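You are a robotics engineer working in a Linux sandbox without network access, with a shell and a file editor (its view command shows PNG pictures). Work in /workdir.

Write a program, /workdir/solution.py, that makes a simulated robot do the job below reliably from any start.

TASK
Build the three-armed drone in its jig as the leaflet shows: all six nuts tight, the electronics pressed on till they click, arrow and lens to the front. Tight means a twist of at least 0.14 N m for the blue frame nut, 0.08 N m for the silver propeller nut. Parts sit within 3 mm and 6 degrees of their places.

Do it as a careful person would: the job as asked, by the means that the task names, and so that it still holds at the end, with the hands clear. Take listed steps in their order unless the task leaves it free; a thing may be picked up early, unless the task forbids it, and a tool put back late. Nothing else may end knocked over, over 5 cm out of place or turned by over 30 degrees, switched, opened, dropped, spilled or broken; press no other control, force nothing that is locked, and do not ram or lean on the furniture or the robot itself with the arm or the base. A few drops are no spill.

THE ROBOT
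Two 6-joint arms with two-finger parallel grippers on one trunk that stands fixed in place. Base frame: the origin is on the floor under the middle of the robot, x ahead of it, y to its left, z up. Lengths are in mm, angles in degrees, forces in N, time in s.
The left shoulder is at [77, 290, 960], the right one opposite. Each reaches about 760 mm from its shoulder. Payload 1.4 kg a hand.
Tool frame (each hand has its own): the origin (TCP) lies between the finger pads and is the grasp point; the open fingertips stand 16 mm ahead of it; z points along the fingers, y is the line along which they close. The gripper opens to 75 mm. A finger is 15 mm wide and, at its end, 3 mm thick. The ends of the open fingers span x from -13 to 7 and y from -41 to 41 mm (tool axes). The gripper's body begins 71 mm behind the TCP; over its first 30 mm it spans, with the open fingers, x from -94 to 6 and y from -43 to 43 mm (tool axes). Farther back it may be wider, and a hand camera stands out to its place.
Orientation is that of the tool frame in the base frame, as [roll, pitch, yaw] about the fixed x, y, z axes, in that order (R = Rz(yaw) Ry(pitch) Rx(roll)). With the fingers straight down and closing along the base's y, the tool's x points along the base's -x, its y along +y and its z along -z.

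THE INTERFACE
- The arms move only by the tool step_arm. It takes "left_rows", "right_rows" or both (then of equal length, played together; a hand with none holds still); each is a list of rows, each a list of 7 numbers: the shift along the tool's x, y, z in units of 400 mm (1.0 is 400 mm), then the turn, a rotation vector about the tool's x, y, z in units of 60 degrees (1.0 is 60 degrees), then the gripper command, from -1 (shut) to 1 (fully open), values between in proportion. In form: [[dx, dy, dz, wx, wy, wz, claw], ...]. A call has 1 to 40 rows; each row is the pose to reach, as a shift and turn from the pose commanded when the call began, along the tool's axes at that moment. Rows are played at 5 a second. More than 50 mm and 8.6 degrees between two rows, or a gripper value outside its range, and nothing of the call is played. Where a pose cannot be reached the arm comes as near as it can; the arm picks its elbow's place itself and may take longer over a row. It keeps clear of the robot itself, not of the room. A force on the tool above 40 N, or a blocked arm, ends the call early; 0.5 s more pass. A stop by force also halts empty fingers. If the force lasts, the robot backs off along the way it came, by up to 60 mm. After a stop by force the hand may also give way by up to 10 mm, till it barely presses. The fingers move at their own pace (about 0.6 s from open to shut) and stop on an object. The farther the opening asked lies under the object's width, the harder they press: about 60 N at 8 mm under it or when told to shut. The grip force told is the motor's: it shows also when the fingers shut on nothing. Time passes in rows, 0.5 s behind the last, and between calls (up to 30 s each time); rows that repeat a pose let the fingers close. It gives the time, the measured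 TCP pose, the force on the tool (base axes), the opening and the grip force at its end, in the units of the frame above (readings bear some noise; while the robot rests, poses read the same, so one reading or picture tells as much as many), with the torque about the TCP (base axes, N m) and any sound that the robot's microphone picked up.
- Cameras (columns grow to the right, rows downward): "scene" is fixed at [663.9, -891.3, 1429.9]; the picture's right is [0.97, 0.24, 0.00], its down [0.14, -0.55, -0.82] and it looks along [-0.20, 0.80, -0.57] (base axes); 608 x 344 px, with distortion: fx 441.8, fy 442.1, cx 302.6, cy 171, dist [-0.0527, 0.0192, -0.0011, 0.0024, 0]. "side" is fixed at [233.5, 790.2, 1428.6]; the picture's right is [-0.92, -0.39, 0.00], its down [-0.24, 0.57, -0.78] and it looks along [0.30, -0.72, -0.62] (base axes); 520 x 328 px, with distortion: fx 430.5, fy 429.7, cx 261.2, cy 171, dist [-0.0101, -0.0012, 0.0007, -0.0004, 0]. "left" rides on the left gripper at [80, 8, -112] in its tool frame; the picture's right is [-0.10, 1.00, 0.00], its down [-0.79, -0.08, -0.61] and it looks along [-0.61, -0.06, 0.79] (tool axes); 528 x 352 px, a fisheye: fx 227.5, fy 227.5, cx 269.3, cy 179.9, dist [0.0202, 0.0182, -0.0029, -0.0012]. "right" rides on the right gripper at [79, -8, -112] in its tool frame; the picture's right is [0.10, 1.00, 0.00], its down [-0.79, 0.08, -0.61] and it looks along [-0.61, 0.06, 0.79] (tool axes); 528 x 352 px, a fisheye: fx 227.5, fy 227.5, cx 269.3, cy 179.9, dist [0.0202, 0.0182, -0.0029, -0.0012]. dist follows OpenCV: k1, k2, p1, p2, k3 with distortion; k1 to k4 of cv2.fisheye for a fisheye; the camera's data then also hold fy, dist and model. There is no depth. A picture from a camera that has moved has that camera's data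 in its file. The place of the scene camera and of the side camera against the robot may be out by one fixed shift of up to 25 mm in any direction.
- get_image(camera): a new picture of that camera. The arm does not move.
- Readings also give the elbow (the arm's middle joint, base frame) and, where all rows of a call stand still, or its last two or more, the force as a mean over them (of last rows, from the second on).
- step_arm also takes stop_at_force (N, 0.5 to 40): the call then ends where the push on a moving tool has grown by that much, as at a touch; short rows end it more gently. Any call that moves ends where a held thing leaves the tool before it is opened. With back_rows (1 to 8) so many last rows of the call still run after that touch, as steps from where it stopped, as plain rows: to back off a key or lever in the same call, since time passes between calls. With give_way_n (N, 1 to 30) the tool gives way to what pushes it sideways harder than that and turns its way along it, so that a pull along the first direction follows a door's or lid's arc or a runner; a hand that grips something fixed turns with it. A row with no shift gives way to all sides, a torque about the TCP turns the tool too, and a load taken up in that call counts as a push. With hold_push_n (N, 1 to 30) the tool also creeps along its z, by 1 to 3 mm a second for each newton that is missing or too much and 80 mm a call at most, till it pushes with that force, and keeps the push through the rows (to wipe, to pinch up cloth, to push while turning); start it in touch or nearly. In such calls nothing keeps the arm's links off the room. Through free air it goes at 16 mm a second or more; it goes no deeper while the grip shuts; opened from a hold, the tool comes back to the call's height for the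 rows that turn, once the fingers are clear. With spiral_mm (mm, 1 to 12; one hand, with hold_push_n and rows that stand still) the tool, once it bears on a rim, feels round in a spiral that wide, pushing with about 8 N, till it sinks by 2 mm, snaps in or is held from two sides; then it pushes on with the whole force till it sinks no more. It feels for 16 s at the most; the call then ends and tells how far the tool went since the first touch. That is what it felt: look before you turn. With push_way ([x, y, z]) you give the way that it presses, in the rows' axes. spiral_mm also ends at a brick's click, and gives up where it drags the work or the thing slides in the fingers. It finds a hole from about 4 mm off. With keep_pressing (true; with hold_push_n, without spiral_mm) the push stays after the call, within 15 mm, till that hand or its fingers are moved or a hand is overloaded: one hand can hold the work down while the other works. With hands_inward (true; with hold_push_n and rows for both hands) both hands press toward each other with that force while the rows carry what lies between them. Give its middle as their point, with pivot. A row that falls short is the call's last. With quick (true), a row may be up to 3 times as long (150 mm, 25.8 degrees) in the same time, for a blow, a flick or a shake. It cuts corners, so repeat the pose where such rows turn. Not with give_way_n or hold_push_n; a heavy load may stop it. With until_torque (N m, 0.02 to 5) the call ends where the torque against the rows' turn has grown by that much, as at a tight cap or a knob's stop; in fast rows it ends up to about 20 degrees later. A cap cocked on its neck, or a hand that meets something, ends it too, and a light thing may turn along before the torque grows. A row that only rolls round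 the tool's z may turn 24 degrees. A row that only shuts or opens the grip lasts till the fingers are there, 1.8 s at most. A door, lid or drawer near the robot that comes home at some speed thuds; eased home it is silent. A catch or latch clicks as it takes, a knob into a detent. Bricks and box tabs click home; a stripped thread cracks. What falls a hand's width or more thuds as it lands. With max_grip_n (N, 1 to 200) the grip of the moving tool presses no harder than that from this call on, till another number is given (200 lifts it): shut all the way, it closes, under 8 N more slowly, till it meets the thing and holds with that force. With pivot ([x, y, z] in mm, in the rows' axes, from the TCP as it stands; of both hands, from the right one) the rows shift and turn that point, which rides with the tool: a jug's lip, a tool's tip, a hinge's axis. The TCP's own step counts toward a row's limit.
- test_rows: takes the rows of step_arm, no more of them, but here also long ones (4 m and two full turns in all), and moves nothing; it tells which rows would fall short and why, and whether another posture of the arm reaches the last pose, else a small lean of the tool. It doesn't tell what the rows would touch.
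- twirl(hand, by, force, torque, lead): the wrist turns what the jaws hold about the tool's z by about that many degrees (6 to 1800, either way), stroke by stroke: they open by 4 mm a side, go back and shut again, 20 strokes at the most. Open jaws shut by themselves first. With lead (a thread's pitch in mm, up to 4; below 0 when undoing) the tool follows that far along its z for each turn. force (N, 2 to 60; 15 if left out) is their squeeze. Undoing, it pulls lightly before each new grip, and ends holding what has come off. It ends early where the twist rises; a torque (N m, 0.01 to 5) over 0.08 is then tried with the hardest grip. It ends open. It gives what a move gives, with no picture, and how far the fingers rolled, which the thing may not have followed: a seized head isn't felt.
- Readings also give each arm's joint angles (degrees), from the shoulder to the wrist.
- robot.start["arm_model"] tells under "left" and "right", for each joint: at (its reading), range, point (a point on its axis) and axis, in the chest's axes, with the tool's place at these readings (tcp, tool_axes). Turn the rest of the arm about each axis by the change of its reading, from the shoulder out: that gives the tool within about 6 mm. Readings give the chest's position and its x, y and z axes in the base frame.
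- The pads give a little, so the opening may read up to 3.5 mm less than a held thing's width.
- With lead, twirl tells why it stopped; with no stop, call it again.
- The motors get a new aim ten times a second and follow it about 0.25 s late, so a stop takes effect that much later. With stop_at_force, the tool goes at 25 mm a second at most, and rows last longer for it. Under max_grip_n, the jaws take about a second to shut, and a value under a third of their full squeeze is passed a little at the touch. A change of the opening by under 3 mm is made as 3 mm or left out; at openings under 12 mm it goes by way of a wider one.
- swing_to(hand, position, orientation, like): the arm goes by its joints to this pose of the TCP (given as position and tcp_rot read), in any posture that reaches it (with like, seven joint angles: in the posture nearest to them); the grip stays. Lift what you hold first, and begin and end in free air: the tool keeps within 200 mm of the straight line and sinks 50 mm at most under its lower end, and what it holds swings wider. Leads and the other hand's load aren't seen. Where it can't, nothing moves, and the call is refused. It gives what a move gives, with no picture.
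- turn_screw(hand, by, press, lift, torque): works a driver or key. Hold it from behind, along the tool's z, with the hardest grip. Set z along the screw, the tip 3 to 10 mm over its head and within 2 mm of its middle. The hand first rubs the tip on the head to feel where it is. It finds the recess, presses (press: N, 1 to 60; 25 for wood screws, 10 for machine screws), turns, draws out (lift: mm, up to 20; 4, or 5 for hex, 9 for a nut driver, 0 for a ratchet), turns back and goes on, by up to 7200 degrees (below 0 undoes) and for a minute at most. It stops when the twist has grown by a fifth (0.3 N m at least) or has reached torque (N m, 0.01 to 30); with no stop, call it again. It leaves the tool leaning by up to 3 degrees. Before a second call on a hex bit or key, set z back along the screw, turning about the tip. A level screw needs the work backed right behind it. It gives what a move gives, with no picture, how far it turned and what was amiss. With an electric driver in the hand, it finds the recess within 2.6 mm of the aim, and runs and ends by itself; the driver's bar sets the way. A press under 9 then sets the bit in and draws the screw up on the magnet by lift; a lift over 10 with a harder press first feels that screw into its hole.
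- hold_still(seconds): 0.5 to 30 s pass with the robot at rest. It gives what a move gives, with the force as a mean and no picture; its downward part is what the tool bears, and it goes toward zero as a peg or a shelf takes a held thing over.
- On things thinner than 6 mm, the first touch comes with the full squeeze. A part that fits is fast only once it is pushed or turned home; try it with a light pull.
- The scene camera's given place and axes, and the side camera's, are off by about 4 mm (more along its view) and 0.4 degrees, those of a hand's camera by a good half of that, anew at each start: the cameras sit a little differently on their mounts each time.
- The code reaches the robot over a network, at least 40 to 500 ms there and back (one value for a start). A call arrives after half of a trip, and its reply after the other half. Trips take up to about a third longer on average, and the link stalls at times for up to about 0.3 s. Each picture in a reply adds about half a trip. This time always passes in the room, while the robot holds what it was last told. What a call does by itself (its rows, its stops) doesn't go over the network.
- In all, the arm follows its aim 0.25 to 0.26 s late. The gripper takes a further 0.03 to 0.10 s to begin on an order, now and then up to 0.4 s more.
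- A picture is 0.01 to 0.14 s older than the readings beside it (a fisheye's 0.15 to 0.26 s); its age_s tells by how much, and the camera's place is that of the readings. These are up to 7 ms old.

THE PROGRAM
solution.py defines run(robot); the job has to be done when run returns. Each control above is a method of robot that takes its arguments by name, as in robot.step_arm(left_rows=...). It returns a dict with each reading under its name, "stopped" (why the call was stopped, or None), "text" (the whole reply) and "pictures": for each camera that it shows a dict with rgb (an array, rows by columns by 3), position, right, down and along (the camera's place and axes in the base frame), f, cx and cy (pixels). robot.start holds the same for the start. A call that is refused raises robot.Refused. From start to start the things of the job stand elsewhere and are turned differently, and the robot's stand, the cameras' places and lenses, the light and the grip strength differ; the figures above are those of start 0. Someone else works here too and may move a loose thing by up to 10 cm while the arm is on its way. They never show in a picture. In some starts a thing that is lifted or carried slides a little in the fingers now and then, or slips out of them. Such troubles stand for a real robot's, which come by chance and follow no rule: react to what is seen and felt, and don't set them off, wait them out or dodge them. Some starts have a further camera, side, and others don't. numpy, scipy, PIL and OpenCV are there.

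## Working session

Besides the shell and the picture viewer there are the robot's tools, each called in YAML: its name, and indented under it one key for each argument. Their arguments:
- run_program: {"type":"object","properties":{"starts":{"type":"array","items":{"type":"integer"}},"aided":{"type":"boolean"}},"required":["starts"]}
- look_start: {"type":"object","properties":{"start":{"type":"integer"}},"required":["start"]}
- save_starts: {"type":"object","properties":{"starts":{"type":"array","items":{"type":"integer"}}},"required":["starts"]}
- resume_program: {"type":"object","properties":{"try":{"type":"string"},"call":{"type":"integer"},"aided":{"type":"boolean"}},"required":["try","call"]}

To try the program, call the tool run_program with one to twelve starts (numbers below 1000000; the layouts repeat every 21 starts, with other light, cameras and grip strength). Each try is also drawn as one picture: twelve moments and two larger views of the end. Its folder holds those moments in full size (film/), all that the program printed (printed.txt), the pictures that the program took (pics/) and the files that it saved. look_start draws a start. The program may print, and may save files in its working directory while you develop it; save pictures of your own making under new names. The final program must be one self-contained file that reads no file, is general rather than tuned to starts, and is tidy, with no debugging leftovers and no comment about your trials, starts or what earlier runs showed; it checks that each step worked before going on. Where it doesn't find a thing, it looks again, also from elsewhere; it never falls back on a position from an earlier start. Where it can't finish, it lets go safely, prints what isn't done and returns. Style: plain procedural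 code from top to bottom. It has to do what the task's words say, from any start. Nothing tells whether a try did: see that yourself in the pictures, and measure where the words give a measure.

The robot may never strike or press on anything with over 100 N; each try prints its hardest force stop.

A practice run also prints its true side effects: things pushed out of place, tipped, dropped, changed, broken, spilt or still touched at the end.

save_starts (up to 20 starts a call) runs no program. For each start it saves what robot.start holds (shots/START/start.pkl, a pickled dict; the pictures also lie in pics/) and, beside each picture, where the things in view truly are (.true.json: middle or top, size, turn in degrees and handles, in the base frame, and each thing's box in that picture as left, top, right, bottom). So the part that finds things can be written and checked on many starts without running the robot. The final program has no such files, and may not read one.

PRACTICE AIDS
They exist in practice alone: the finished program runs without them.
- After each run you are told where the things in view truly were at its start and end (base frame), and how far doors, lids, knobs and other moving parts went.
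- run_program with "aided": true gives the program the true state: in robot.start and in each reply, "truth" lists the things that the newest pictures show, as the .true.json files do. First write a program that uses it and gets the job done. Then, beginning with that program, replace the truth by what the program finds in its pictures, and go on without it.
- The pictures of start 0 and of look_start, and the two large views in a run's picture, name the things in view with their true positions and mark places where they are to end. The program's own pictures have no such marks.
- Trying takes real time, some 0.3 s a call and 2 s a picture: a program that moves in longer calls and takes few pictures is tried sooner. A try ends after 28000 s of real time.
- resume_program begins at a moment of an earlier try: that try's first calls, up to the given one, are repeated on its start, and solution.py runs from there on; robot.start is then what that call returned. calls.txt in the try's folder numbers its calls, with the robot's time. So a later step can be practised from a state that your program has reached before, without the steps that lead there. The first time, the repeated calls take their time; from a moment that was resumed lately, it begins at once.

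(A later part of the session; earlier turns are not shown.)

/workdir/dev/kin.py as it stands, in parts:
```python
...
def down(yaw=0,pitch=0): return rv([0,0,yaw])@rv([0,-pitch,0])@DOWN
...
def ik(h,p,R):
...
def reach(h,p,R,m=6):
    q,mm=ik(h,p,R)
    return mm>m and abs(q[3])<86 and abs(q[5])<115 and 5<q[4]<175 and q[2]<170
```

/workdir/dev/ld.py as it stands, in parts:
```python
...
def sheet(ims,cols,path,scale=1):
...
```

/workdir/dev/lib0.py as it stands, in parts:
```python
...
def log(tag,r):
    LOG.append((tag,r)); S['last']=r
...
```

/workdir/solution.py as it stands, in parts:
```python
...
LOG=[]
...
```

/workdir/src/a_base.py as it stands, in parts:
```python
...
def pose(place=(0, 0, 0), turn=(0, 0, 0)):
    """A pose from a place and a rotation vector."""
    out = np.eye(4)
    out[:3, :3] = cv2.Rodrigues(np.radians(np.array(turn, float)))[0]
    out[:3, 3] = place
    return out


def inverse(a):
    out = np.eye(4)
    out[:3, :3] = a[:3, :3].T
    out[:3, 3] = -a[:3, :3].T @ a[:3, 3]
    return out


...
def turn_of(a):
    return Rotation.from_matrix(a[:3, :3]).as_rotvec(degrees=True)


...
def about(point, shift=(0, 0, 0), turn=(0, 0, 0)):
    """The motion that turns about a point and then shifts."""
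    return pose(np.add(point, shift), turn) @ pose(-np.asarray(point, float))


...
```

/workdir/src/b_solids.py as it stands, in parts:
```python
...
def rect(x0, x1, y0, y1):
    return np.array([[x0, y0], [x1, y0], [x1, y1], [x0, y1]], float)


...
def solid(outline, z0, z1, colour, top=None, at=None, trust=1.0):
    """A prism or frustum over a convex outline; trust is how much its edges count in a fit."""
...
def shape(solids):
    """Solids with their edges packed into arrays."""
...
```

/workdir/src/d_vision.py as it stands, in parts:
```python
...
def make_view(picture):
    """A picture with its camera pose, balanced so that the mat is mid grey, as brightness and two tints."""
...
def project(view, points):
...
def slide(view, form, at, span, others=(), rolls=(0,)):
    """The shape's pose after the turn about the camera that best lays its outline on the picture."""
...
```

```bash
cd /workdir
cat > src/c_models.py <<'E'
# ---------------------------------------------------------------- the kit (drone axes: x to the tail, z up)

MAT, WOOD, CARBON, STEEL = (128, 128, 128), (205, 178, 125), (58, 58, 60), (160, 160, 160)
BLUE, NAVY, RED, YELLOW, WHITE = (35, 95, 180), (45, 42, 110), (195, 40, 35), (215, 180, 30), (215, 215, 215)
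GREEN, PURPLE, BRASS, BLACK, ORANGE = (35, 125, 60), (120, 70, 180), (160, 110, 35), (25, 25, 27), (230, 105, 35)
MAT_TOP = 742.0
STUDS = [(0, 44), (0, -44), (64, 0)]
PINS = [(0, 20), (0, -20), (40, 0)]
POCKETS = {"camera": (-76, 6, 8, 9.5), "battery": (-42, 0, 14, 27), "controller": (2, 0, 17, 17),
           "receiver": (38, 15, 7, 9)}


def chamfered(x0, x1, y, c):
    return np.array([[x0 + c, -y], [x1 - c, -y], [x1, c - y], [x1, y - c], [x1 - c, y], [x0 + c, y], [x0, y - c], [x0, c - y]])


def peg(radius, z0, z1, colour, x=0.0, y=0.0, trust=0.5):
    return [rod(radius, z0, z1 - 2, colour, x, y, trust=trust), rod(radius, z1 - 2, z1, colour, x, y, radius / 2, trust=0)]


def bore(radius, z, x=0.0, y=0.0, trust=1.0):
    return rod(radius, z - 1, z + 0.05, (14, 14, 20), x, y, trust=trust)


def jig_shape():
    solids = [solid(rect(-64.2, 64.2, -36.3, 36.3), 0, 5, WOOD), solid(rect(-18.3, 18.3, -135.2, 135.2), 0, 5, WOOD),
              solid(rect(60, 155.2, -18.3, 18.3), 0, 5, WOOD),
              solid(chamfered(-61.8, 75.6, 29.8, 2.5), 27.5, 30, CARBON), solid(rect(-11.8, 11.8, -55.7, 55.7), 27.5, 30, CARBON)]
    solids += [solid(rect(x - 10, x + 10, y - 10, y + 10), 5, 30, WOOD) for x, y in ((0, 118), (0, -118), (138.2, 0))]
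    solids += [solid(rect(x - 8.2, x + 8.2, y - 8.2, y + 8.2), 5, 27.5, (135, 135, 130), trust=0.3)
               for x in (-50, 50) for y in (-22, 22)]
    for stud, pin in zip(STUDS, PINS):
        solids += peg(2.5, 30, 55.5, STEEL, *stud) + [rod(2, 30, 38.4, STEEL, *pin, trust=0.4)]
    return shape(solids)


def plate_shape():
    solids = [solid(rect(-89.9, 75.9, -29.9, 29.9), 0, 2.5, CARBON), solid(rect(-11.9, 11.9, -55.9, 55.9), 0, 2.5, CARBON),
              *peg(2, 2.5, 36, BLACK, 38, -19, 1), rod(4.2, 2.5, 6, BRASS, -78, -21), rod(2.5, 6, 14.5, BRASS, -78, -21)]
    solids += [bore(2.5, 2.5, x, y, 0.3) for x, y in STUDS]
    for x, y, a, b in POCKETS.values():
        a, b = a + 0.5, b + 0.5
        solids += [solid(side, 2.5, 6, (84, 84, 88), trust=0.3) for side in (
            rect(x - a - 1.8, x - a, y - b - 1.8, y + b + 1.8), rect(x + a, x + a + 1.8, y - b - 1.8, y + b + 1.8),
            rect(x - a, x + a, y - b - 1.8, y - b), rect(x - a, x + a, y + b, y + b + 1.8))]
    return shape(solids)


def propeller_shape():
    half = np.array([[5, 4.7], [15, 7.3], [27, 7.6], [40, 6.1], [47, 4.1], [50.5, 1]])
    blade = np.r_[half * [1, -1], half[::-1]]
    return shape([rod(7, 0, 8, ORANGE), bore(2, 8)] + [
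        solid(blade, -0.4, 0.4, ORANGE, at=pose(turn=[0, 0, a]) @ pose([0, 0, 3.5], [17, 0, 0])) for a in (0, 180)])


SHAPES = {
    "jig": jig_shape(), "plate": plate_shape(), "propeller": propeller_shape(),
    "arm": shape([solid(rect(-32, 74, -7, 7), 0, 8.8, NAVY), rod(13.3, 0, 8.8, NAVY, 82), rod(10.5, 8.8, 21.5, BLACK, 82, trust=0.3),
                  rod(11.6, 21.5, 24.4, RED, 82), *peg(2.6, 24.4, 43.5, STEEL, 82), solid(rect(29.8, 54, -5.9, 5.9), 8.8, 12.8, RED),
                  solid(rect(40.3, 44.1, -7.1, 7.1), 0, 13.4, YELLOW), bore(2.1, 8.8), bore(2.1, 8.8, -24)]),
    "frame nut": shape([rod(8.8, 0, 12, BLUE), bore(2.1, 12)]),
    "propeller nut": shape([rod(8.1, 0, 11, (150, 145, 138)), rod(8.1, 11, 16, (165, 160, 152), top=5.5),
                            rod(5.5, 16, 19, (175, 170, 162), top=1.5)]),
    "controller": shape([solid(chamfered(-17, 17, 17, 1.5), 0, 14, WHITE), solid(rect(-0.5, 11.3, -3.6, 3.6), 13, 14.1, RED),
                         solid(np.array([[-12.7, 0], [-0.5, -10.4], [-0.5, 10.4]]), 13, 14.1, RED)]),
    "battery": shape([solid(chamfered(-13.8, 13.8, 26.6, 1), 0, 17.5, YELLOW)]),
    "camera": shape([solid(rect(-8, 8, -9.3, 9.3), 0, 20, RED), rod(5.5, 8, 17.3, (35, 35, 35), at=pose([0, 0, 13], [0, -90, 0]))]),
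    "receiver": shape([solid(rect(-6.8, 6.8, -8.8, 8.8), 0, 14, GREEN)]),
    "antenna": shape([rod(5.7, 0, 8, BRASS), rod(1.8, 8, 36.5, BLACK), rod(7.3, 36.5, 48, PURPLE), rod(7.3, 48, 51, PURPLE, top=4, trust=0.3)]),
    "GPS": shape([rod(5.3, 0, 10, BLACK), rod(12.7, 10, 16, (35, 35, 35)), rod(12.7, 16, 19.5, (40, 40, 40), top=9.7)]),
}
E
cat > src/e_kinematics.py <<'E'

# ---------------------------------------------------------------- the arms' geometry

HANDS = ("left", "right")
SHOULDER = {"left": np.array([60.0, 300, 960]), "right": np.array([60.0, -300, 960])}
UPPER, FORE, BEND, WRIST, HAND, STEP = 264.0, 252.24, 13.76, 74.0, 166.6, 44.0


def tool_at(place, yaw=0.0, pitch=0.0):
    """The tool pose with level closing line whose fingers point down, and by pitch toward the heading yaw."""
    return pose(place, [0, 0, yaw]) @ pose(turn=[0, 180 - pitch, 0])


def joints_for(hand, at):
    """Joint angles for tool poses (... x 4 x 4), and how many mm of stretch the arm has left."""
    x, z = at[..., :3, 0], at[..., :3, 2]
    w = at[..., :3, 3] - STEP * x - HAND * z - SHOULDER[hand]
    swing = np.arctan2(w[..., 1], w[..., 0])
    out = np.stack([np.cos(swing), np.sin(swing), 0 * swing], -1)
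    across = np.cross(UP, out)
    dip = np.arctan2(np.sum(z * out, -1), z[..., 2]) % (2 * np.pi)
    r, h = np.hypot(w[..., 0], w[..., 1]) - 20 - WRIST * np.sin(dip), w[..., 2] - WRIST * np.cos(dip)
    elbow = np.arccos(np.clip((r * r + h * h - UPPER ** 2 - FORE ** 2) / (2 * UPPER * FORE), -1, 1))
    lift = np.arctan2(r, h) - np.arctan2(FORE * np.sin(elbow), UPPER + FORE * np.cos(elbow))
    x0 = np.cos(dip)[..., None] * out - np.sin(dip)[..., None] * UP
    roll = np.arctan2(np.sum(x * np.cross(z, x0), -1), np.sum(x * x0, -1))
    q = np.stack([swing, lift, elbow, dip - lift - elbow, np.arcsin(np.clip(np.sum(z * across, -1), -1, 1)), roll], -1)
    return np.degrees(q) + [0, 0, BEND, -BEND, 90, 0], UPPER + FORE - np.hypot(r, h)


def tool_for(hand, q):
    swing, lift, elbow, wrist, sway, roll = np.radians(q)
    out, across = np.array([np.cos(swing), np.sin(swing), 0]), np.array([-np.sin(swing), np.cos(swing), 0])
    upper, fore, last = (np.sin(a) * out + np.cos(a) * UP for a in (lift, lift + elbow - np.radians(BEND), lift + elbow + wrist))
    z, x0 = np.sin(sway) * last - np.cos(sway) * across, np.cross(across, last)
    x = np.cos(roll) * x0 + np.sin(roll) * np.cross(z, x0)
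    at = np.eye(4)
    at[:3, :3] = np.c_[x, np.cross(z, x), z]
    at[:3, 3] = SHOULDER[hand] + 20 * out + UPPER * upper + FORE * fore + WRIST * last + HAND * z + STEP * x
    return at


def ease(hand, at):
    """How much room (about mm or degrees) tool poses leave to the arm's limits; below 0 they are out of reach."""
    q, stretch = joints_for(hand, at)
    return np.min([stretch, 88 - abs(q[..., 3]), 85 - abs(q[..., 4] - 90), 118 - abs(q[..., 5]), 165 - q[..., 2],
                   100 - abs(q[..., 0]), q[..., 1] + 40], 0)
E
cat > /tmp/t.py <<'E'
exec(open('/workdir/dev/ld.py').read())
import kin
T=tool_at([500,100,800],-30,25)
print(joints_for('left',T),kin.ik('left',T[:3,3],T[:3,:3]),abs(tool_for('left',joints_for('left',T)[0])-T).max(), abs(T[:3,:3]-kin.down(-30,25)).max())
for s in range(20):
    d=pickle.load(open(f'shots/{s}/start.pkl','rb')); t=json.load(open(glob.glob(f'shots/{s}/pics/*scene.true.json')[0]))
    print(s,sorted(set(x['foot_top_z'][0] for x in t['things'])),d['chest position'],d['left_position'],d['right_position'])
print(d['arm_model']['left'])
E
python /tmp/t.py
```

```text
(array([-24.07003415,  42.594265  ,  88.96298101,  23.56029859,
        87.49756435,   5.37779819]), np.float64(107.17364962265714)) (array([-24.07003415,  42.594265  ,  88.96298101,  23.56029859,
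        87.49756435,   5.37779819]), np.float64(107.17364962265714)) 1.1368683772161603e-13 1.1102230246251565e-16
0 [740.0, 742.0] [0.0, 0.1, 960.0] [304.6, 141.2, 1012.1] [254.0, -473.6, 1005.7]
1 [739.0, 740.0, 742.0] [-0.0, -0.1, 959.9] [284.2, 429.6, 979.6] [288.8, -167.1, 980.4]
2 [740.0, 742.0] [-0.0, -0.1, 960.0] [278.9, 437.9, 978.1] [288.3, -170.0, 1024.4]
3 [738.0, 742.0] [-0.1, 0.0, 960.1] [278.5, 442.2, 1021.9] [244.6, -482.8, 978.8]
4 [740.0, 741.0, 742.0] [-0.0, 0.1, 960.1] [299.8, 395.5, 1001.8] [283.6, -274.2, 980.1]
5 [736.0, 740.0, 742.0] [0.1, -0.0, 959.9] [305.1, 134.7, 980.8] [258.4, -469.5, 979.3]
6 [739.0, 740.0, 742.0] [0.2, 0.0, 960.1] [287.3, 421.6, 978.9] [310.7, -243.6, 1022.3]
7 [738.0, 740.0, 741.0, 742.0] [-0.1, 0.0, 960.1] [290.7, 164.5, 1023.8] [269.5, -451.0, 976.7]
8 [740.0, 742.0] [0.0, -0.0, 959.9] [252.8, 471.2, 979.9] [318.0, -110.2, 980.5]
9 [739.0, 740.0, 742.0, 750.0] [-0.2, -0.0, 959.7] [289.2, 416.8, 978.6] [281.6, -174.3, 1024.4]
10 [739.0, 740.0, 741.0, 742.0] [0.1, -0.0, 960.1] [298.5, 400.4, 977.6] [316.3, -236.3, 1027.8]
11 [738.0, 742.0] [0.1, 0.2, 960.0] [288.7, 423.3, 978.1] [314.5, -238.2, 1010.0]
12 [739.0, 742.0, 750.0] [0.0, -0.0, 959.9] [279.2, 434.5, 1005.1] [318.5, -232.8, 980.3]
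13 [736.0, 738.0, 740.0, 742.0] [0.1, -0.0, 960.0] [296.9, 406.8, 977.7] [304.9, -251.0, 980.6]
14 [736.0, 739.0, 740.0, 742.0] [0.0, 0.0, 960.0] [277.7, 441.3, 1006.7] [304.3, -136.3, 980.6]
15 [740.0, 741.0, 742.0] [-0.1, 0.0, 959.9] [313.4, 113.5, 980.7] [250.0, -475.9, 979.6]
16 [740.0, 742.0] [-0.1, 0.1, 959.9] [313.9, 114.9, 981.0] [253.3, -472.4, 979.7]
17 [737.0, 738.0, 742.0] [0.2, -0.0, 959.9] [270.9, 449.2, 1011.3] [299.5, -147.8, 980.6]
18 [742.0] [0.0, -0.1, 960.0] [288.9, 371.3, 1023.0] [271.8, 19.8, 980.1]
19 [740.0, 742.0] [0.0, 0.1, 960.0] [301.8, 139.3, 1014.8] [252.4, -472.0, 1028.5]
{'at': [29.14, 12.82, 0.0, 82.39, 84.78, 89.57, 28.89], 'range': [[-148.0, 173.0], [-88.0, 118.0], [0.0, 0.0], [2.0, 175.0], [-88.0, 88.0], [2.0, 178.0], [-118.0, 118.0]], 'point': [[60.0, 300.0, -40.9], [77.5, 290.2, 0.0], [77.5, 290.2, 0.0], [128.6, 261.7, 257.4], [346.5, 140.2, 294.9], [381.0, 121.0, 220.9], [346.4, 140.0, 185.6]], 'axis': [[0.0, 0.0, -1.0], [0.4869, 0.8734, 0.0], [0.0, 0.0, 0.0], [0.4869, 0.8734, 0.0], [0.4869, 0.8734, 0.0], [0.8734, -0.4869, 0.0001], [0.0036, 0.0066, 1.0]], 'slides': [False, False, False, False, False, False, False], 'tcp': [301.9, 139.4, 54.8], 'tool_axes': [[-1.0, 0.0044, 0.0035], [0.0043, 1.0, -0.0067], [-0.0036, -0.0066, -1.0]]}
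```

```bash
cd /workdir && cat > dev/xlib.py <<'E'

import pickle, time
np.set_printoptions(suppress=True,precision=2,linewidth=200)
S={}; LOG=[]
def read_pose(r,h):
    T=np.eye(4); T[:3,:3]=Rotation.from_euler('xyz',r[h+'_tcp_rot'],degrees=True).as_matrix(); T[:3,3]=r[h+'_position']; return T
def note(tag,r):
    S['last']=r
    for h in HANDS:
        if h+'_position' in r: S[h]['read']=read_pose(r,h); S[h]['r']=r
    LOG.append((tag,{k:v for k,v in r.items() if k!='pictures'},{h:S[h]['aim'] for h in HANDS}))
def init(robot):
    S['robot']=robot
    for h in HANDS: S[h]=dict(aim=read_pose(robot.start,h),claw=1.0,x=np.zeros(9),obs=[],M=np.eye(4))
    note('start',robot.start)
def play(h,P,claw=None,tag='play',**kw):
    c=S[h]; c['claw']=c['claw'] if claw is None else claw
    while P:
        part,P=P[:40],P[40:]
        rows=[]
        for a in part:
            d=inverse(c['aim'])@a; rows.append([float(x) for x in (*d[:3,3]/400,*turn_of(d)/60,c['claw'])])
        r=S['robot'].step_arm(**{h+'_rows':rows},**kw); c['aim']=part[-1]; note(tag,r)
        if r['stopped'] or any('out of reach' in k for k in r):
            c['aim']=c['read']; break
    return r
def line(a,b,step=45,turn=8):
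    d=b[:3,3]-a[:3,3]; w=turn_of(b@inverse(a)); n=int(max(np.linalg.norm(d)/step,np.linalg.norm(w)/turn))+1
    return [about(a[:3,3],d*k/n,w*k/n)@a for k in range(1,n+1)]
def go(h,b,step=45,hold=0,turn=8,**kw): return play(h,line(S[h]['aim'],b,step,turn)+[b]*hold,**kw)
def jgo(h,b,hold=1,**kw):
    q0,q1=joints_for(h,S[h]['aim'])[0],joints_for(h,b)[0]
    n=int(max(np.linalg.norm(b[:3,3]-S[h]['aim'][:3,3])/35,np.abs(q1-q0).sum()/8))+1
    return play(h,[tool_for(h,q0+(q1-q0)*k/n) for k in range(1,n+1)]+[b]*hold,**kw)
def claw(h,w,**kw): return play(h,[S[h]['aim']]*3,claw=w/37.5-1,**kw)
def look(h,tag='pic'):
    r=S['robot'].get_image(camera=h); v=make_view(r['pictures'][h]); v.update(hand=h,read=v['at'].copy(),tool=S[h]['read'])
    S['truth']=r.get('truth')
    LOG.append((tag,dict(S[h]['r'],pictures=r['pictures'],truth=r.get('truth')),{h:S[h]['aim'] for h in HANDS})); return v
def save(): pickle.dump(LOG,open('log.pkl','wb'))
def diff(a,b): return np.r_[a[:3,3]-b[:3,3],turn_of(a@inverse(b))]
def show(h,tag,r):
    print(tag,'t',r['t'],'e',diff(S[h]['read'],S[h]['aim']),'F',r[h+'_ft_force'],'T',r[h+'_wrist_torque'],'w',r[h+'_gripper_width'],r[h+'_grasp_force'],r['stopped'] or '')
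def locate(v,form,at,wide=True,others=()):
    a=slide(v,form,at,32,others,rolls=(-5,-2.5,0,2.5,5)) if wide else at
    return fit([v],form,a,[10,10,10,4,4,4],others,reaches=(8,6,4,3,2,1.5) if wide else (4,3,2,1.5),prior=at)
E
cat > dev/x1.py <<'E'
def run(robot):
    init(robot); h='right'; J=pose([476,26,742])
    try:
        jgo(h,tool_at([470,-40,850],20,15))
        v=look(h); a,sh,_=locate(v,SHAPES['jig'],J); M=J@inverse(a); print('share',sh,diff(M@S[h]['read'],S[h]['read']))
        base=S[h]['aim']; r0=S[h]['read']; t0=M@r0
        seq=[(0,0,0)]+[(x,0,0) for x in (.5,1,1.5,2,3,4,3.5,3,2,1,0)]+[(0,y,0) for y in (1,2,3,4,6,5,4,3,2,0)]+[(0,0,z) for z in (-1,-2,-3,-4,-6,-5,-4,-3,-2,0)]
        for d in seq:
            r=go(h,pose(d)@base,hold=1); v=look(h); v['at']=M@v['at']; a,sh,_=locate(v,SHAPES['jig'],J,False); N=J@inverse(a)@M
            print(d,'read',diff(S[h]['read'],r0),'true',diff(N@S[h]['read'],t0),'F',r[h+'_ft_force'])
        print(r['text'])
        jgo(h,tool_at([360,-30,800],0,0),claw=-1)
        r=go(h,tool_at([360,-30,745],0,0),step=3,stop_at_force=6); print(r['text']); print(S[h]['read'][:3,3])
        r=robot.hold_still(seconds=0.6); note('still',r); show(h,'still',r)
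        for k in range(8):
            r=go(h,pose([0,0,-2])@S[h]['aim'],hold=2); show(h,'down %.1f'%S[h]['read'][2,3],r)
        r=go(h,pose([0,0,60])@S[h]['aim'],hold=2); show(h,'up',r)
    finally: save()
E
cat > mk.sh <<'E'
#!/bin/bash
cd /workdir; cat src/[a-e]*.py dev/xlib.py "$@" > solution.py
E
chmod +x mk.sh; ./mk.sh dev/x1.py
```

```text
(no output)
```

run_program:
  starts: [0]
  aided: true

```text
start 0: the program ran to its end; ended at 60 s after 78 calls; force stops 0; side effects: none; picture: runs/006_start0/film.png
truly, at the start (base frame, mm): motor arm middle [349.0, -254.0, 764.0], turned -105.0 degrees; orange propeller middle [556.0, -216.0, 746.0], turned 111.0 degrees; motor arm middle [423.0, -230.0, 764.0], turned -88.0 degrees; orange propeller middle [608.0, -314.0, 746.0], turned -2.0 degrees; motor arm middle [469.0, -222.0, 764.0], turned -90.0 degrees; orange propeller middle [489.0, -362.0, 744.0], turned -12.0 degrees; upper frame plate middle [711.0, 297.0, 760.0], turned -105.0 degrees; blue frame nut middle [425.0, 155.0, 748.0], turned -6.0 degrees; blue frame nut middle [338.0, 118.0, 748.0], turned -95.0 degrees; blue frame nut middle [363.0, 173.0, 748.0], turned -94.0 degrees; silver propeller nut middle [536.0, -98.0, 751.0], turned -99.0 degrees; silver propeller nut middle [568.0, -138.0, 751.0], turned 36.0 degrees; silver propeller nut middle [678.0, 97.0, 751.0], turned 160.0 degrees; flight controller middle [410.0, 349.0, 749.0], turned 18.0 degrees; flight battery middle [443.0, 225.0, 751.0], turned -77.0 degrees; nose camera middle [348.0, -105.0, 752.0], turned 141.0 degrees
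truly, at the end (base frame, mm): motor arm middle [349.0, -254.0, 764.0], turned -105.0 degrees; orange propeller middle [556.0, -216.0, 746.0], turned 111.0 degrees; motor arm middle [423.0, -230.0, 764.0], turned -88.0 degrees; orange propeller middle [608.0, -314.0, 746.0], turned -2.0 degrees; motor arm middle [469.0, -222.0, 764.0], turned -90.0 degrees; orange propeller middle [489.0, -362.0, 744.0], turned -12.0 degrees; upper frame plate middle [711.0, 297.0, 760.0], turned -105.0 degrees; blue frame nut middle [425.0, 155.0, 748.0], turned -6.0 degrees; blue frame nut middle [338.0, 118.0, 748.0], turned -95.0 degrees; blue frame nut middle [363.0, 173.0, 748.0], turned -94.0 degrees; silver propeller nut middle [536.0, -98.0, 751.0], turned -99.0 degrees; silver propeller nut middle [568.0, -138.0, 751.0], turned 36.0 degrees; silver propeller nut middle [678.0, 97.0, 751.0], turned 160.0 degrees; flight controller middle [410.0, 349.0, 749.0], turned 18.0 degrees; flight battery middle [443.0, 225.0, 751.0], turned -77.0 degrees; nose camera middle [348.0, -105.0, 752.0], turned 141.0 degrees
.0, 82.9, 84.1, 90.4, 29.1]
left_elbow: [128.8, 262.0, 1216.8]
right_position: [470.0, -38.1, 849.6]
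right_tcp_rot: [179.8, 15.2, -160.0]
right_ft_force: [-0.2, 0.2, 0.1]
right_wrist_torque: [0.02, 0.01, -0.02]
right_gripper_width: 74.9
right_grasp_force: 0.2
right_joint angles: [32.5, 48.5, 0.0, 64.8, 51.8, 93.1, 12.1]
right_elbow: [243.9, -183.0, 1134.9]
right joints allow a turn about the tool's z of: [110.0, -130.0]
chest position: [0.0, 0.1, 960.0]
chest axes: [[1.0, 0.0, 0.0], [0.0, 1.0, 0.0], [0.0, 0.0, 1.0]]
t: 47.9
left_position: [304.6, 141.3, 1012.1]
left_tcp_rot: [179.7, 0.4, 180.0]
left_ft_force: [0.1, 1.4, 0.0]
left_wrist_torque: [0.02, -0.05, 0.03]
left_gripper_width: 74.9
left_grasp_force: 0.0
left_joint angles: [29.0, 12.8, 0.0, 82.9, 84.1, 90.4, 29.1]
left_elbow: [128.8, 262.0, 1216.8]
right_position: [359.3, -31.5, 760.1]
right_tcp_rot: [-179.6, -0.2, -179.9]
right_ft_force: [-0.1, -0.2, 0.1]
right_wrist_torque: [0.01, -0.03, 0.02]
right_gripper_width: 0.0
right_grasp_force: 45.9
right_joint angles: [38.1, 49.7, 0.0, 85.2, 45.5, 90.2, 38.0]
right_elbow: [234.0, -163.1, 1131.1]
right joints allow a turn about the tool's z of: [80.0, -160.0]
chest position: [0.0, 0.1, 960.0]
chest axes: [[1.0, 0.0, 0.0], [0.0, 1.0, 0.0], [0.0, 0.0, 1.0]]
stopped in row 18 (right hand): the force on the tool changed by as much as was asked; the commanded pose now lies on the row's line, as far along as the tool got
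[359.3 -31.5 760.1]
still t 49.0 e [-0.6  0.9 -0.3  0.   0.   0. ] F [-0.1, 0.0, 0.0] T [0.0, 0.01, 0.02] w 0.0 45.8 
down 759.5 t 50.2 e [-0.1  0.9  1.4  0.1 -0.1 -0. ] F [1.7, -1.0, 1.2] T [0.01, -0.01, -0.04] w 0.0 46.0 
down 759.4 t 51.4 e [-0.2  1.1  3.3  0.1 -0.1 -0. ] F [0.4, -0.1, 2.3] T [0.01, 0.04, 0.02] w 0.0 46.0 
down 759.4 t 52.5 e [ 0.1  0.4  5.3  0.1 -0.1 -0.1] F [0.3, -0.1, 3.3] T [-0.02, 0.0, 0.03] w 0.0 45.8 
down 759.3 t 53.7 e [-0.2  0.8  7.2  0.1 -0.1 -0. ] F [0.4, -0.3, 3.3] T [0.01, -0.01, 0.01] w 0.0 46.3 
down 759.2 t 54.8 e [-0.1  0.7  9.1  0.1 -0.1 -0. ] F [-0.7, -1.3, 3.3] T [-0.04, -0.04, -0.01] w 0.0 45.7 
down 759.1 t 56.0 e [-0.1  0.7 11.   0.1 -0.1  0.1] F [-1.5, -0.7, 5.6] T [0.01, 0.06, -0.01] w 0.0 46.2 
down 759.0 t 57.1 e [-0.1  0.7 12.9  0.1 -0.1  0.1] F [-0.4, -1.5, 6.1] T [-0.02, 0.05, 0.02] w 0.0 46.0 
down 758.9 t 58.3 e [ 0.2  0.4 14.8  0.1 -0.1 -0. ] F [-1.6, -1.7, 6.3] T [-0.03, 0.05, -0.01] w 0.0 45.8 
up t 59.7 e [-1.6  0.  -6.3  0.1  0.  -0. ] F [0.1, 0.4, -0.4] T [0.01, -0.04, -0.01] w 0.0 46.0
```

```bash
cd /workdir && head -36 runs/006_start0/printed.txt
```

```text
share 0.8142313525111461 [-0.75 -1.96  4.84 -0.04 -1.08 -1.1 ]
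(0, 0, 0) read [ 0.4 -0.4  0.1  0.  -0.  -0.1] true [-0.23  0.43 -0.28 -0.12 -0.09 -0.11] F [-1.0, -0.6, 0.5]
(0.5, 0, 0) read [ 1.6  -0.1  -0.2   0.03 -0.09 -0.2 ] true [ 1.24  0.88 -0.62  0.08 -0.05 -0.09] F [-1.0, 0.4, 0.4]
(1, 0, 0) read [ 3.1   0.3  -0.5   0.19 -0.25 -0.17] true [ 2.18  1.76 -0.88  0.09 -0.37 -0.1 ] F [-1.1, -0.4, -0.3]
(1.5, 0, 0) read [ 3.1   0.3  -0.5   0.19 -0.25 -0.17] true [ 2.17  1.68 -0.79  0.11 -0.34 -0.1 ] F [-1.2, -0.6, -0.7]
(2, 0, 0) read [ 3.1   0.3  -0.4   0.19 -0.25 -0.17] true [ 2.26  1.62 -0.77  0.14 -0.34 -0.09] F [-0.9, -0.3, -0.6]
(3, 0, 0) read [ 4.7   1.   -0.7   0.23 -0.34 -0.17] true [ 3.88  2.79 -0.94  0.19 -0.41 -0.02] F [-0.5, 0.5, 1.0]
(4, 0, 0) read [ 6.1   1.3  -0.7   0.26 -0.44 -0.27] true [ 5.05  3.24 -1.04  0.21 -0.53 -0.14] F [-1.4, -0.1, -1.2]
(3.5, 0, 0) read [ 6.2   1.3  -0.7   0.26 -0.44 -0.27] true [ 5.07  3.3  -1.16  0.2  -0.57 -0.13] F [-0.8, -1.3, 0.0]
(3, 0, 0) read [ 6.1   1.4  -0.6   0.26 -0.44 -0.27] true [ 5.18  3.09 -0.98  0.27 -0.48 -0.12] F [-0.8, -0.1, -0.5]
(2, 0, 0) read [ 4.2   1.4  -1.9   0.07 -0.19 -0.2 ] true [ 3.79  2.88 -2.2  -0.   -0.21 -0.15] F [2.4, 0.3, -0.1]
(1, 0, 0) read [ 3.5  0.9 -3.   0.  -0.  -0.1] true [ 3.16  1.91 -3.76 -0.09 -0.   -0.05] F [0.0, 0.7, 0.5]
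(0, 0, 0) read [ 1.2  -0.2  -5.1  -0.23  0.34 -0.13] true [ 1.05  0.56 -5.85 -0.29  0.42 -0.09] F [-0.3, 0.2, -0.2]
(0, 1, 0) read [ 1.3  -0.1  -5.2  -0.23  0.34 -0.13] true [ 1.24  0.41 -6.05 -0.2   0.43 -0.02] F [-0.1, 0.0, -0.2]
(0, 2, 0) read [ 2.1   1.6  -4.1  -0.03  0.09 -0.1 ] true [ 2.35  1.76 -4.91 -0.    0.17 -0.13] F [0.1, -0.2, 0.3]
(0, 3, 0) read [ 2.2   1.5  -4.2  -0.03  0.09 -0.1 ] true [ 2.42  1.67 -4.97  0.03  0.13 -0.14] F [-0.5, -0.4, -0.6]
(0, 4, 0) read [ 3.5   3.5  -2.    0.16 -0.15 -0.17] true [ 3.7   3.57 -2.43  0.12 -0.21 -0.25] F [-0.6, -0.5, -0.8]
(0, 6, 0) read [ 3.3   6.2  -1.1   0.32 -0.31 -0.15] true [ 3.13  6.38 -1.67  0.23 -0.39 -0.2 ] F [-1.2, -1.1, -0.8]
(0, 5, 0) read [ 3.4   6.1  -1.1   0.32 -0.31 -0.15] true [ 3.17  6.45 -1.71  0.22 -0.35 -0.2 ] F [-1.3, 0.0, 0.0]
(0, 4, 0) read [ 2.3   4.3  -2.7   0.13 -0.06 -0.17] true [ 2.09  4.99 -3.37  0.03 -0.19 -0.19] F [0.2, 0.6, -0.3]
(0, 3, 0) read [ 2.6   3.8  -2.7   0.13 -0.06 -0.27] true [ 2.2   5.11 -3.27  0.05 -0.09 -0.22] F [0.5, -0.4, 0.0]
(0, 2, 0) read [ 2.6   3.8  -2.7   0.13 -0.06 -0.27] true [ 2.16  4.98 -3.28  0.1  -0.11 -0.19] F [0.4, -0.1, -1.1]
(0, 0, 0) read [ 1.3   1.6  -5.6  -0.14  0.38 -0.3 ] true [ 0.29  3.71 -6.38 -0.29  0.35 -0.18] F [0.4, 0.9, 0.2]
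(0, 0, -1) read [-0.6   1.   -6.8  -0.35  0.4  -0.25] true [-1.58  2.92 -7.31 -0.44  0.31 -0.2 ] F [-2.6, -1.1, -0.5]
(0, 0, -2) read [-0.4   1.3  -6.6  -0.26  0.44 -0.23] true [-0.89  2.5  -7.34 -0.2   0.53 -0.07] F [-0.3, 0.1, 0.4]
(0, 0, -3) read [ 0.    1.   -6.8  -0.14  0.38 -0.2 ] true [-1.    2.87 -7.26 -0.2   0.38 -0.07] F [-0.5, 0.2, -0.1]
(0, 0, -4) read [ 0.    1.3  -6.8  -0.14  0.38 -0.2 ] true [-1.04  3.05 -7.1  -0.24  0.33 -0.11] F [-0.1, -0.7, 0.2]
(0, 0, -6) read [ 1.3   1.7  -6.7  -0.03  0.09 -0.3 ] true [ 0.3   3.49 -7.03 -0.16  0.18 -0.18] F [-0.4, 0.6, 0.8]
(0, 0, -5) read [ 1.4   1.6  -6.5  -0.03  0.09 -0.3 ] true [ 0.28  3.68 -6.99 -0.09  0.08 -0.13] F [0.4, 0.0, -0.3]
(0, 0, -4) read [ 1.6  1.8 -6.2  0.  -0.  -0.3] true [ 0.65  3.83 -6.78 -0.01  0.12 -0.12] F [-0.3, -1.0, -1.0]
(0, 0, -3) read [ 2.2   2.   -5.2   0.13 -0.06 -0.27] true [ 1.62  3.85 -5.92  0.17  0.05 -0.09] F [-0.8, -0.4, -0.7]
(0, 0, -2) read [ 1.8  1.6 -4.7  0.  -0.  -0.3] true [ 1.01  3.49 -5.13 -0.02  0.08 -0.15] F [0.5, -0.4, -0.8]
(0, 0, 0) read [ 2.5   2.3  -2.6   0.13 -0.06 -0.27] true [ 1.13  4.24 -3.19 -0.   -0.17 -0.16] F [-0.2, 0.2, 0.1]
t: 41.3
left_position: [304.6, 141.3, 1012.1]
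left_tcp_rot: [179.7, 0.4, 180.0]
```

```bash
cd /workdir && cat > /tmp/t.py <<'E'
exec(open('/workdir/dev/ld.py').read()); exec(open('/workdir/dev/xlib.py').read())
L=pickle.load(open('runs/006_start0/log.pkl','rb')); h='right'
q0=None
for tag,r,aim in L[1:]:
    if tag=='pic': continue
    qc=joints_for(h,aim[h])[0]; qr=joints_for(h,read_pose(r,h))[0]
    if q0 is None: q0=qc
    print(r['t'],'cmd',qc-q0,'read',qr-q0,'err',qr-qc)
E
python /tmp/t.py; head -20 runs/006_start0/calls.txt
```

```text
6.4 cmd [0. 0. 0. 0. 0. 0.] read [ 0.09 -0.88  1.07 -0.32  0.13 -0.21] err [ 0.09 -0.88  1.07 -0.32  0.13 -0.21]
7.6 cmd [0. 0. 0. 0. 0. 0.] read [ 0.03 -0.85  0.99 -0.27  0.12 -0.17] err [ 0.03 -0.85  0.99 -0.27  0.12 -0.17]
8.6 cmd [-0.03  0.12 -0.21  0.09  0.01 -0.03] read [-0.01 -0.62  0.67 -0.27  0.08 -0.12] err [ 0.02 -0.74  0.88 -0.36  0.08 -0.09]
9.7 cmd [-0.06  0.23 -0.42  0.18  0.02 -0.06] read [-0.09 -0.45  0.46 -0.45  0.16 -0.2 ] err [-0.02 -0.69  0.87 -0.63  0.14 -0.14]
10.8 cmd [-0.09  0.35 -0.63  0.27  0.02 -0.09] read [-0.09 -0.45  0.46 -0.45  0.16 -0.2 ] err [ 0.01 -0.8   1.08 -0.72  0.14 -0.11]
11.8 cmd [-0.13  0.47 -0.84  0.36  0.03 -0.12] read [-0.09 -0.46  0.44 -0.43  0.16 -0.2 ] err [ 0.04 -0.92  1.28 -0.79  0.13 -0.08]
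13.0 cmd [-0.19  0.7  -1.26  0.55  0.05 -0.18] read [-0.11 -0.08 -0.15 -0.31  0.15 -0.23] err [ 0.08 -0.79  1.11 -0.86  0.1  -0.05]
14.1 cmd [-0.25  0.94 -1.69  0.73  0.06 -0.24] read [-0.16  0.18 -0.61 -0.21  0.11 -0.19] err [ 0.09 -0.76  1.08 -0.94  0.05  0.05]
15.2 cmd [-0.22  0.82 -1.47  0.64  0.06 -0.21] read [-0.17  0.2  -0.65 -0.19  0.11 -0.2 ] err [ 0.06 -0.62  0.82 -0.83  0.06  0.02]
16.2 cmd [-0.19  0.7  -1.26  0.55  0.05 -0.18] read [-0.15  0.19 -0.65 -0.17  0.11 -0.18] err [ 0.04 -0.52  0.61 -0.72  0.06  0.  ]
17.3 cmd [-0.13  0.47 -0.84  0.36  0.03 -0.12] read [-0.02  0.16 -0.34 -0.15  0.07 -0.13] err [ 0.11 -0.3   0.5  -0.51  0.03 -0.01]
18.4 cmd [-0.06  0.23 -0.42  0.18  0.02 -0.06] read [-0.04  0.2  -0.17 -0.17  0.14 -0.24] err [ 0.02 -0.03  0.25 -0.35  0.12 -0.18]
19.4 cmd [0. 0. 0. 0. 0. 0.] read [-0.    0.08  0.5  -0.3   0.11 -0.18] err [-0.    0.08  0.5  -0.3   0.11 -0.18]
20.7 cmd [ 0.1   0.15 -0.27  0.12 -0.03  0.1 ] read [ 0.    0.12  0.45 -0.29  0.11 -0.17] err [-0.1  -0.03  0.72 -0.41  0.14 -0.27]
21.8 cmd [ 0.2   0.3  -0.54  0.25 -0.05  0.19] read [ 0.11  0.15  0.18 -0.35  0.12 -0.09] err [-0.09 -0.15  0.72 -0.6   0.17 -0.28]
22.8 cmd [ 0.3   0.45 -0.81  0.38 -0.08  0.29] read [ 0.09  0.16  0.18 -0.36  0.12 -0.1 ] err [-0.2  -0.29  0.99 -0.74  0.2  -0.39]
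23.9 cmd [ 0.4   0.61 -1.09  0.51 -0.1   0.39] read [ 0.2   0.3  -0.55 -0.07  0.11  0.08] err [-0.2  -0.31  0.54 -0.58  0.21 -0.31]
24.9 cmd [ 0.59  0.91 -1.65  0.76 -0.15  0.58] read [ 0.46  0.37 -0.87 -0.03  0.09  0.32] err [-0.13 -0.55  0.78 -0.8   0.24 -0.26]
26.0 cmd [ 0.5   0.76 -1.37  0.63 -0.13  0.48] read [ 0.45  0.38 -0.89 -0.03  0.1   0.3 ] err [-0.05 -0.38  0.48 -0.66  0.22 -0.18]
27.1 cmd [ 0.4   0.61 -1.09  0.51 -0.1   0.39] read [ 0.35  0.29 -0.38 -0.13  0.09  0.23] err [-0.05 -0.32  0.71 -0.64  0.19 -0.16]
28.1 cmd [ 0.3   0.45 -0.81  0.38 -0.08  0.29] read [ 0.28  0.28 -0.37 -0.13  0.08  0.26] err [-0.02 -0.17  0.44 -0.51  0.16 -0.03]
29.3 cmd [ 0.2   0.3  -0.54  0.25 -0.05  0.19] read [ 0.28  0.28 -0.37 -0.13  0.08  0.26] err [ 0.08 -0.02  0.17 -0.38  0.13  0.07]
30.4 cmd [0. 0. 0. 0. 0. 0.] read [ 0.14  0.38  0.09 -0.18  0.13  0.15] err [ 0.14  0.38  0.09 -0.18  0.13  0.15]
31.6 cmd [ 0.    0.05  0.15 -0.19  0.    0.  ] read [ 0.26  0.07  0.9  -0.55 -0.05  0.18] err [ 0.26  0.02  0.76 -0.36 -0.05  0.18]
32.6 cmd [ 0.    0.09  0.29 -0.39  0.    0.  ] read [ 0.24  0.13  0.76 -0.49  0.05  0.16] err [ 0.24  0.03  0.47 -0.1   0.05  0.16]
33.8 cmd [ 0.    0.14  0.44 -0.58  0.    0.  ] read [ 0.16  0.05  0.96 -0.73  0.14  0.08] err [ 0.16 -0.1   0.52 -0.15  0.14  0.08]
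34.9 cmd [ 0.    0.19  0.58 -0.77  0.    0.  ] read [ 0.19  0.09  0.88 -0.69  0.14  0.1 ] err [ 0.19 -0.1   0.3   0.08  0.14  0.1 ]
35.9 cmd [ 0.    0.29  0.86 -1.15  0.    0.  ] read [ 0.17  0.11  0.84 -0.96  0.05  0.17] err [ 0.17 -0.18 -0.02  0.19  0.05  0.17]
37.0 cmd [ 0.    0.24  0.72 -0.96  0.    0.  ] read [ 0.16  0.11  0.8  -0.92  0.06  0.15] err [ 0.16 -0.13  0.08  0.04  0.06  0.15]
38.1 cmd [ 0.    0.19  0.58 -0.77  0.    0.  ] read [ 0.17  0.06  0.83 -1.    0.03  0.16] err [ 0.17 -0.13  0.25 -0.23  0.03  0.16]
39.1 cmd [ 0.    0.14  0.44 -0.58  0.    0.  ] read [ 0.13  0.04  0.64 -0.91  0.12  0.11] err [ 0.13 -0.1   0.21 -0.33  0.12  0.11]
40.2 cmd [ 0.    0.09  0.29 -0.39  0.    0.  ] read [ 0.14 -0.    0.59 -0.7   0.04  0.13] err [ 0.14 -0.09  0.29 -0.31  0.04  0.13]
41.3 cmd [0. 0. 0. 0. 0. 0.] read [ 0.14  0.03  0.06 -0.32  0.12  0.12] err [ 0.14  0.03  0.06 -0.32  0.12  0.12]
43.8 cmd [ 5.73 -3.   18.1  -0.44  3.19 26.14] read [ 5.62 -2.93 18.63 -0.7   3.07 25.83] err [-0.11  0.07  0.53 -0.26 -0.11 -0.31]
47.9 cmd [ 5.73  3.13 20.77 -9.24  3.19 26.14] read [ 5.71  1.36 20.22 -6.51  2.99 26.02] err [-0.02 -1.77 -0.55  2.72 -0.19 -0.12]
49.0 cmd [ 5.71  1.36 20.22 -6.51  2.99 26.02] read [ 5.86  1.42 20.2  -6.54  2.99 26.17] err [ 0.14  0.05 -0.02 -0.03  0.    0.14]
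50.2 cmd [ 5.71  1.6  20.29 -6.82  2.99 26.02] read [ 5.81  1.4  20.28 -6.75  3.01 26.12] err [ 0.09 -0.2  -0.01  0.07  0.02  0.09]
51.4 cmd [ 5.71  1.84 20.36 -7.13  2.99 26.02] read [ 5.84  1.42 20.27 -6.76  3.01 26.15] err [ 0.12 -0.42 -0.09  0.37  0.02  0.12]
52.5 cmd [ 5.71  2.08 20.42 -7.44  2.99 26.02] read [ 5.73  1.38 20.36 -6.81  3.01 26.14] err [ 0.02 -0.71 -0.06  0.63  0.02  0.12]
53.7 cmd [ 5.71  2.32 20.48 -7.74  2.99 26.02] read [ 5.81  1.4  20.34 -6.81  3.01 26.12] err [ 0.09 -0.93 -0.14  0.93  0.02  0.09]
54.8 cmd [ 5.71  2.57 20.54 -8.04  2.99 26.02] read [ 5.79  1.41 20.34 -6.82  3.01 26.1 ] err [ 0.07 -1.16 -0.2   1.22  0.02  0.07]
56.0 cmd [ 5.71  2.82 20.59 -8.34  2.99 26.02] read [ 5.8   1.44 20.32 -6.83  3.01 26.01] err [ 0.08 -1.38 -0.27  1.51  0.02 -0.02]
57.1 cmd [ 5.71  3.07 20.64 -8.64  2.99 26.02] read [ 5.8   1.45 20.33 -6.85  3.01 26.01] err [ 0.08 -1.62 -0.32  1.8   0.02 -0.02]
58.3 cmd [ 5.71  3.32 20.69 -8.94  2.99 26.02] read [ 5.73  1.46 20.33 -6.86  3.01 26.04] err [ 0.02 -1.86 -0.36  2.08  0.02  0.02]
59.7 cmd [ 5.71 -3.32 17.7   0.69  2.99 26.02] read [ 5.81 -3.03 18.75 -0.71  3.07 26.12] err [ 0.1   0.29  1.05 -1.4   0.08  0.1 ]
1 6.4 s step_arm
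2 6.4 s get_image
3 7.6 s step_arm
4 7.6 s get_image
5 8.6 s step_arm
6 8.7 s get_image
7 9.7 s step_arm
8 9.7 s get_image
9 10.8 s step_arm
10 10.8 s get_image
11 11.8 s step_arm
12 12.0 s get_image
13 13.0 s step_arm
14 13.1 s get_image
15 14.1 s step_arm
16 14.2 s get_image
17 15.2 s step_arm
18 15.2 s get_image
19 16.2 s step_arm
20 16.3 s get_image
```

```bash
cd /workdir && cat > /tmp/t.py <<'E'
exec(open('/workdir/dev/ld.py').read()); exec(open('/workdir/dev/xlib.py').read())
L=pickle.load(open('runs/005_start3/log.pkl','rb'))
ims=[]
own=[r for t,r in L if t=='own']; gr=[r for t,r in L if t=='grip']
print(len(own),len(gr))
for r in (own[0],own[2]):
    im=r['pictures']['left']['rgb']; ims.append(cv2.resize(np.clip(255*(im[125:,135:395]/255.)**0.6,0,255),None,fx=3,fy=3,interpolation=cv2.INTER_CUBIC))
for r in (gr[0],gr[2],gr[6],gr[8]):
    v=make_view(r['pictures']['right']); c=project(v,np.array([350,70,945.])).astype(int)
    im=r['pictures']['right']['rgb']; M=np.array([[4,0,390-c[0]*4],[0,4,340-c[1]*4]],float)
    ims.append(cv2.warpAffine(np.clip(255*(im/255.)**0.6,0,255),M,(780,680),flags=cv2.INTER_CUBIC))
sheet(ims,2,'/tmp/a.png',0.8)
E
python /tmp/t.py
```

```text
12 12
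```

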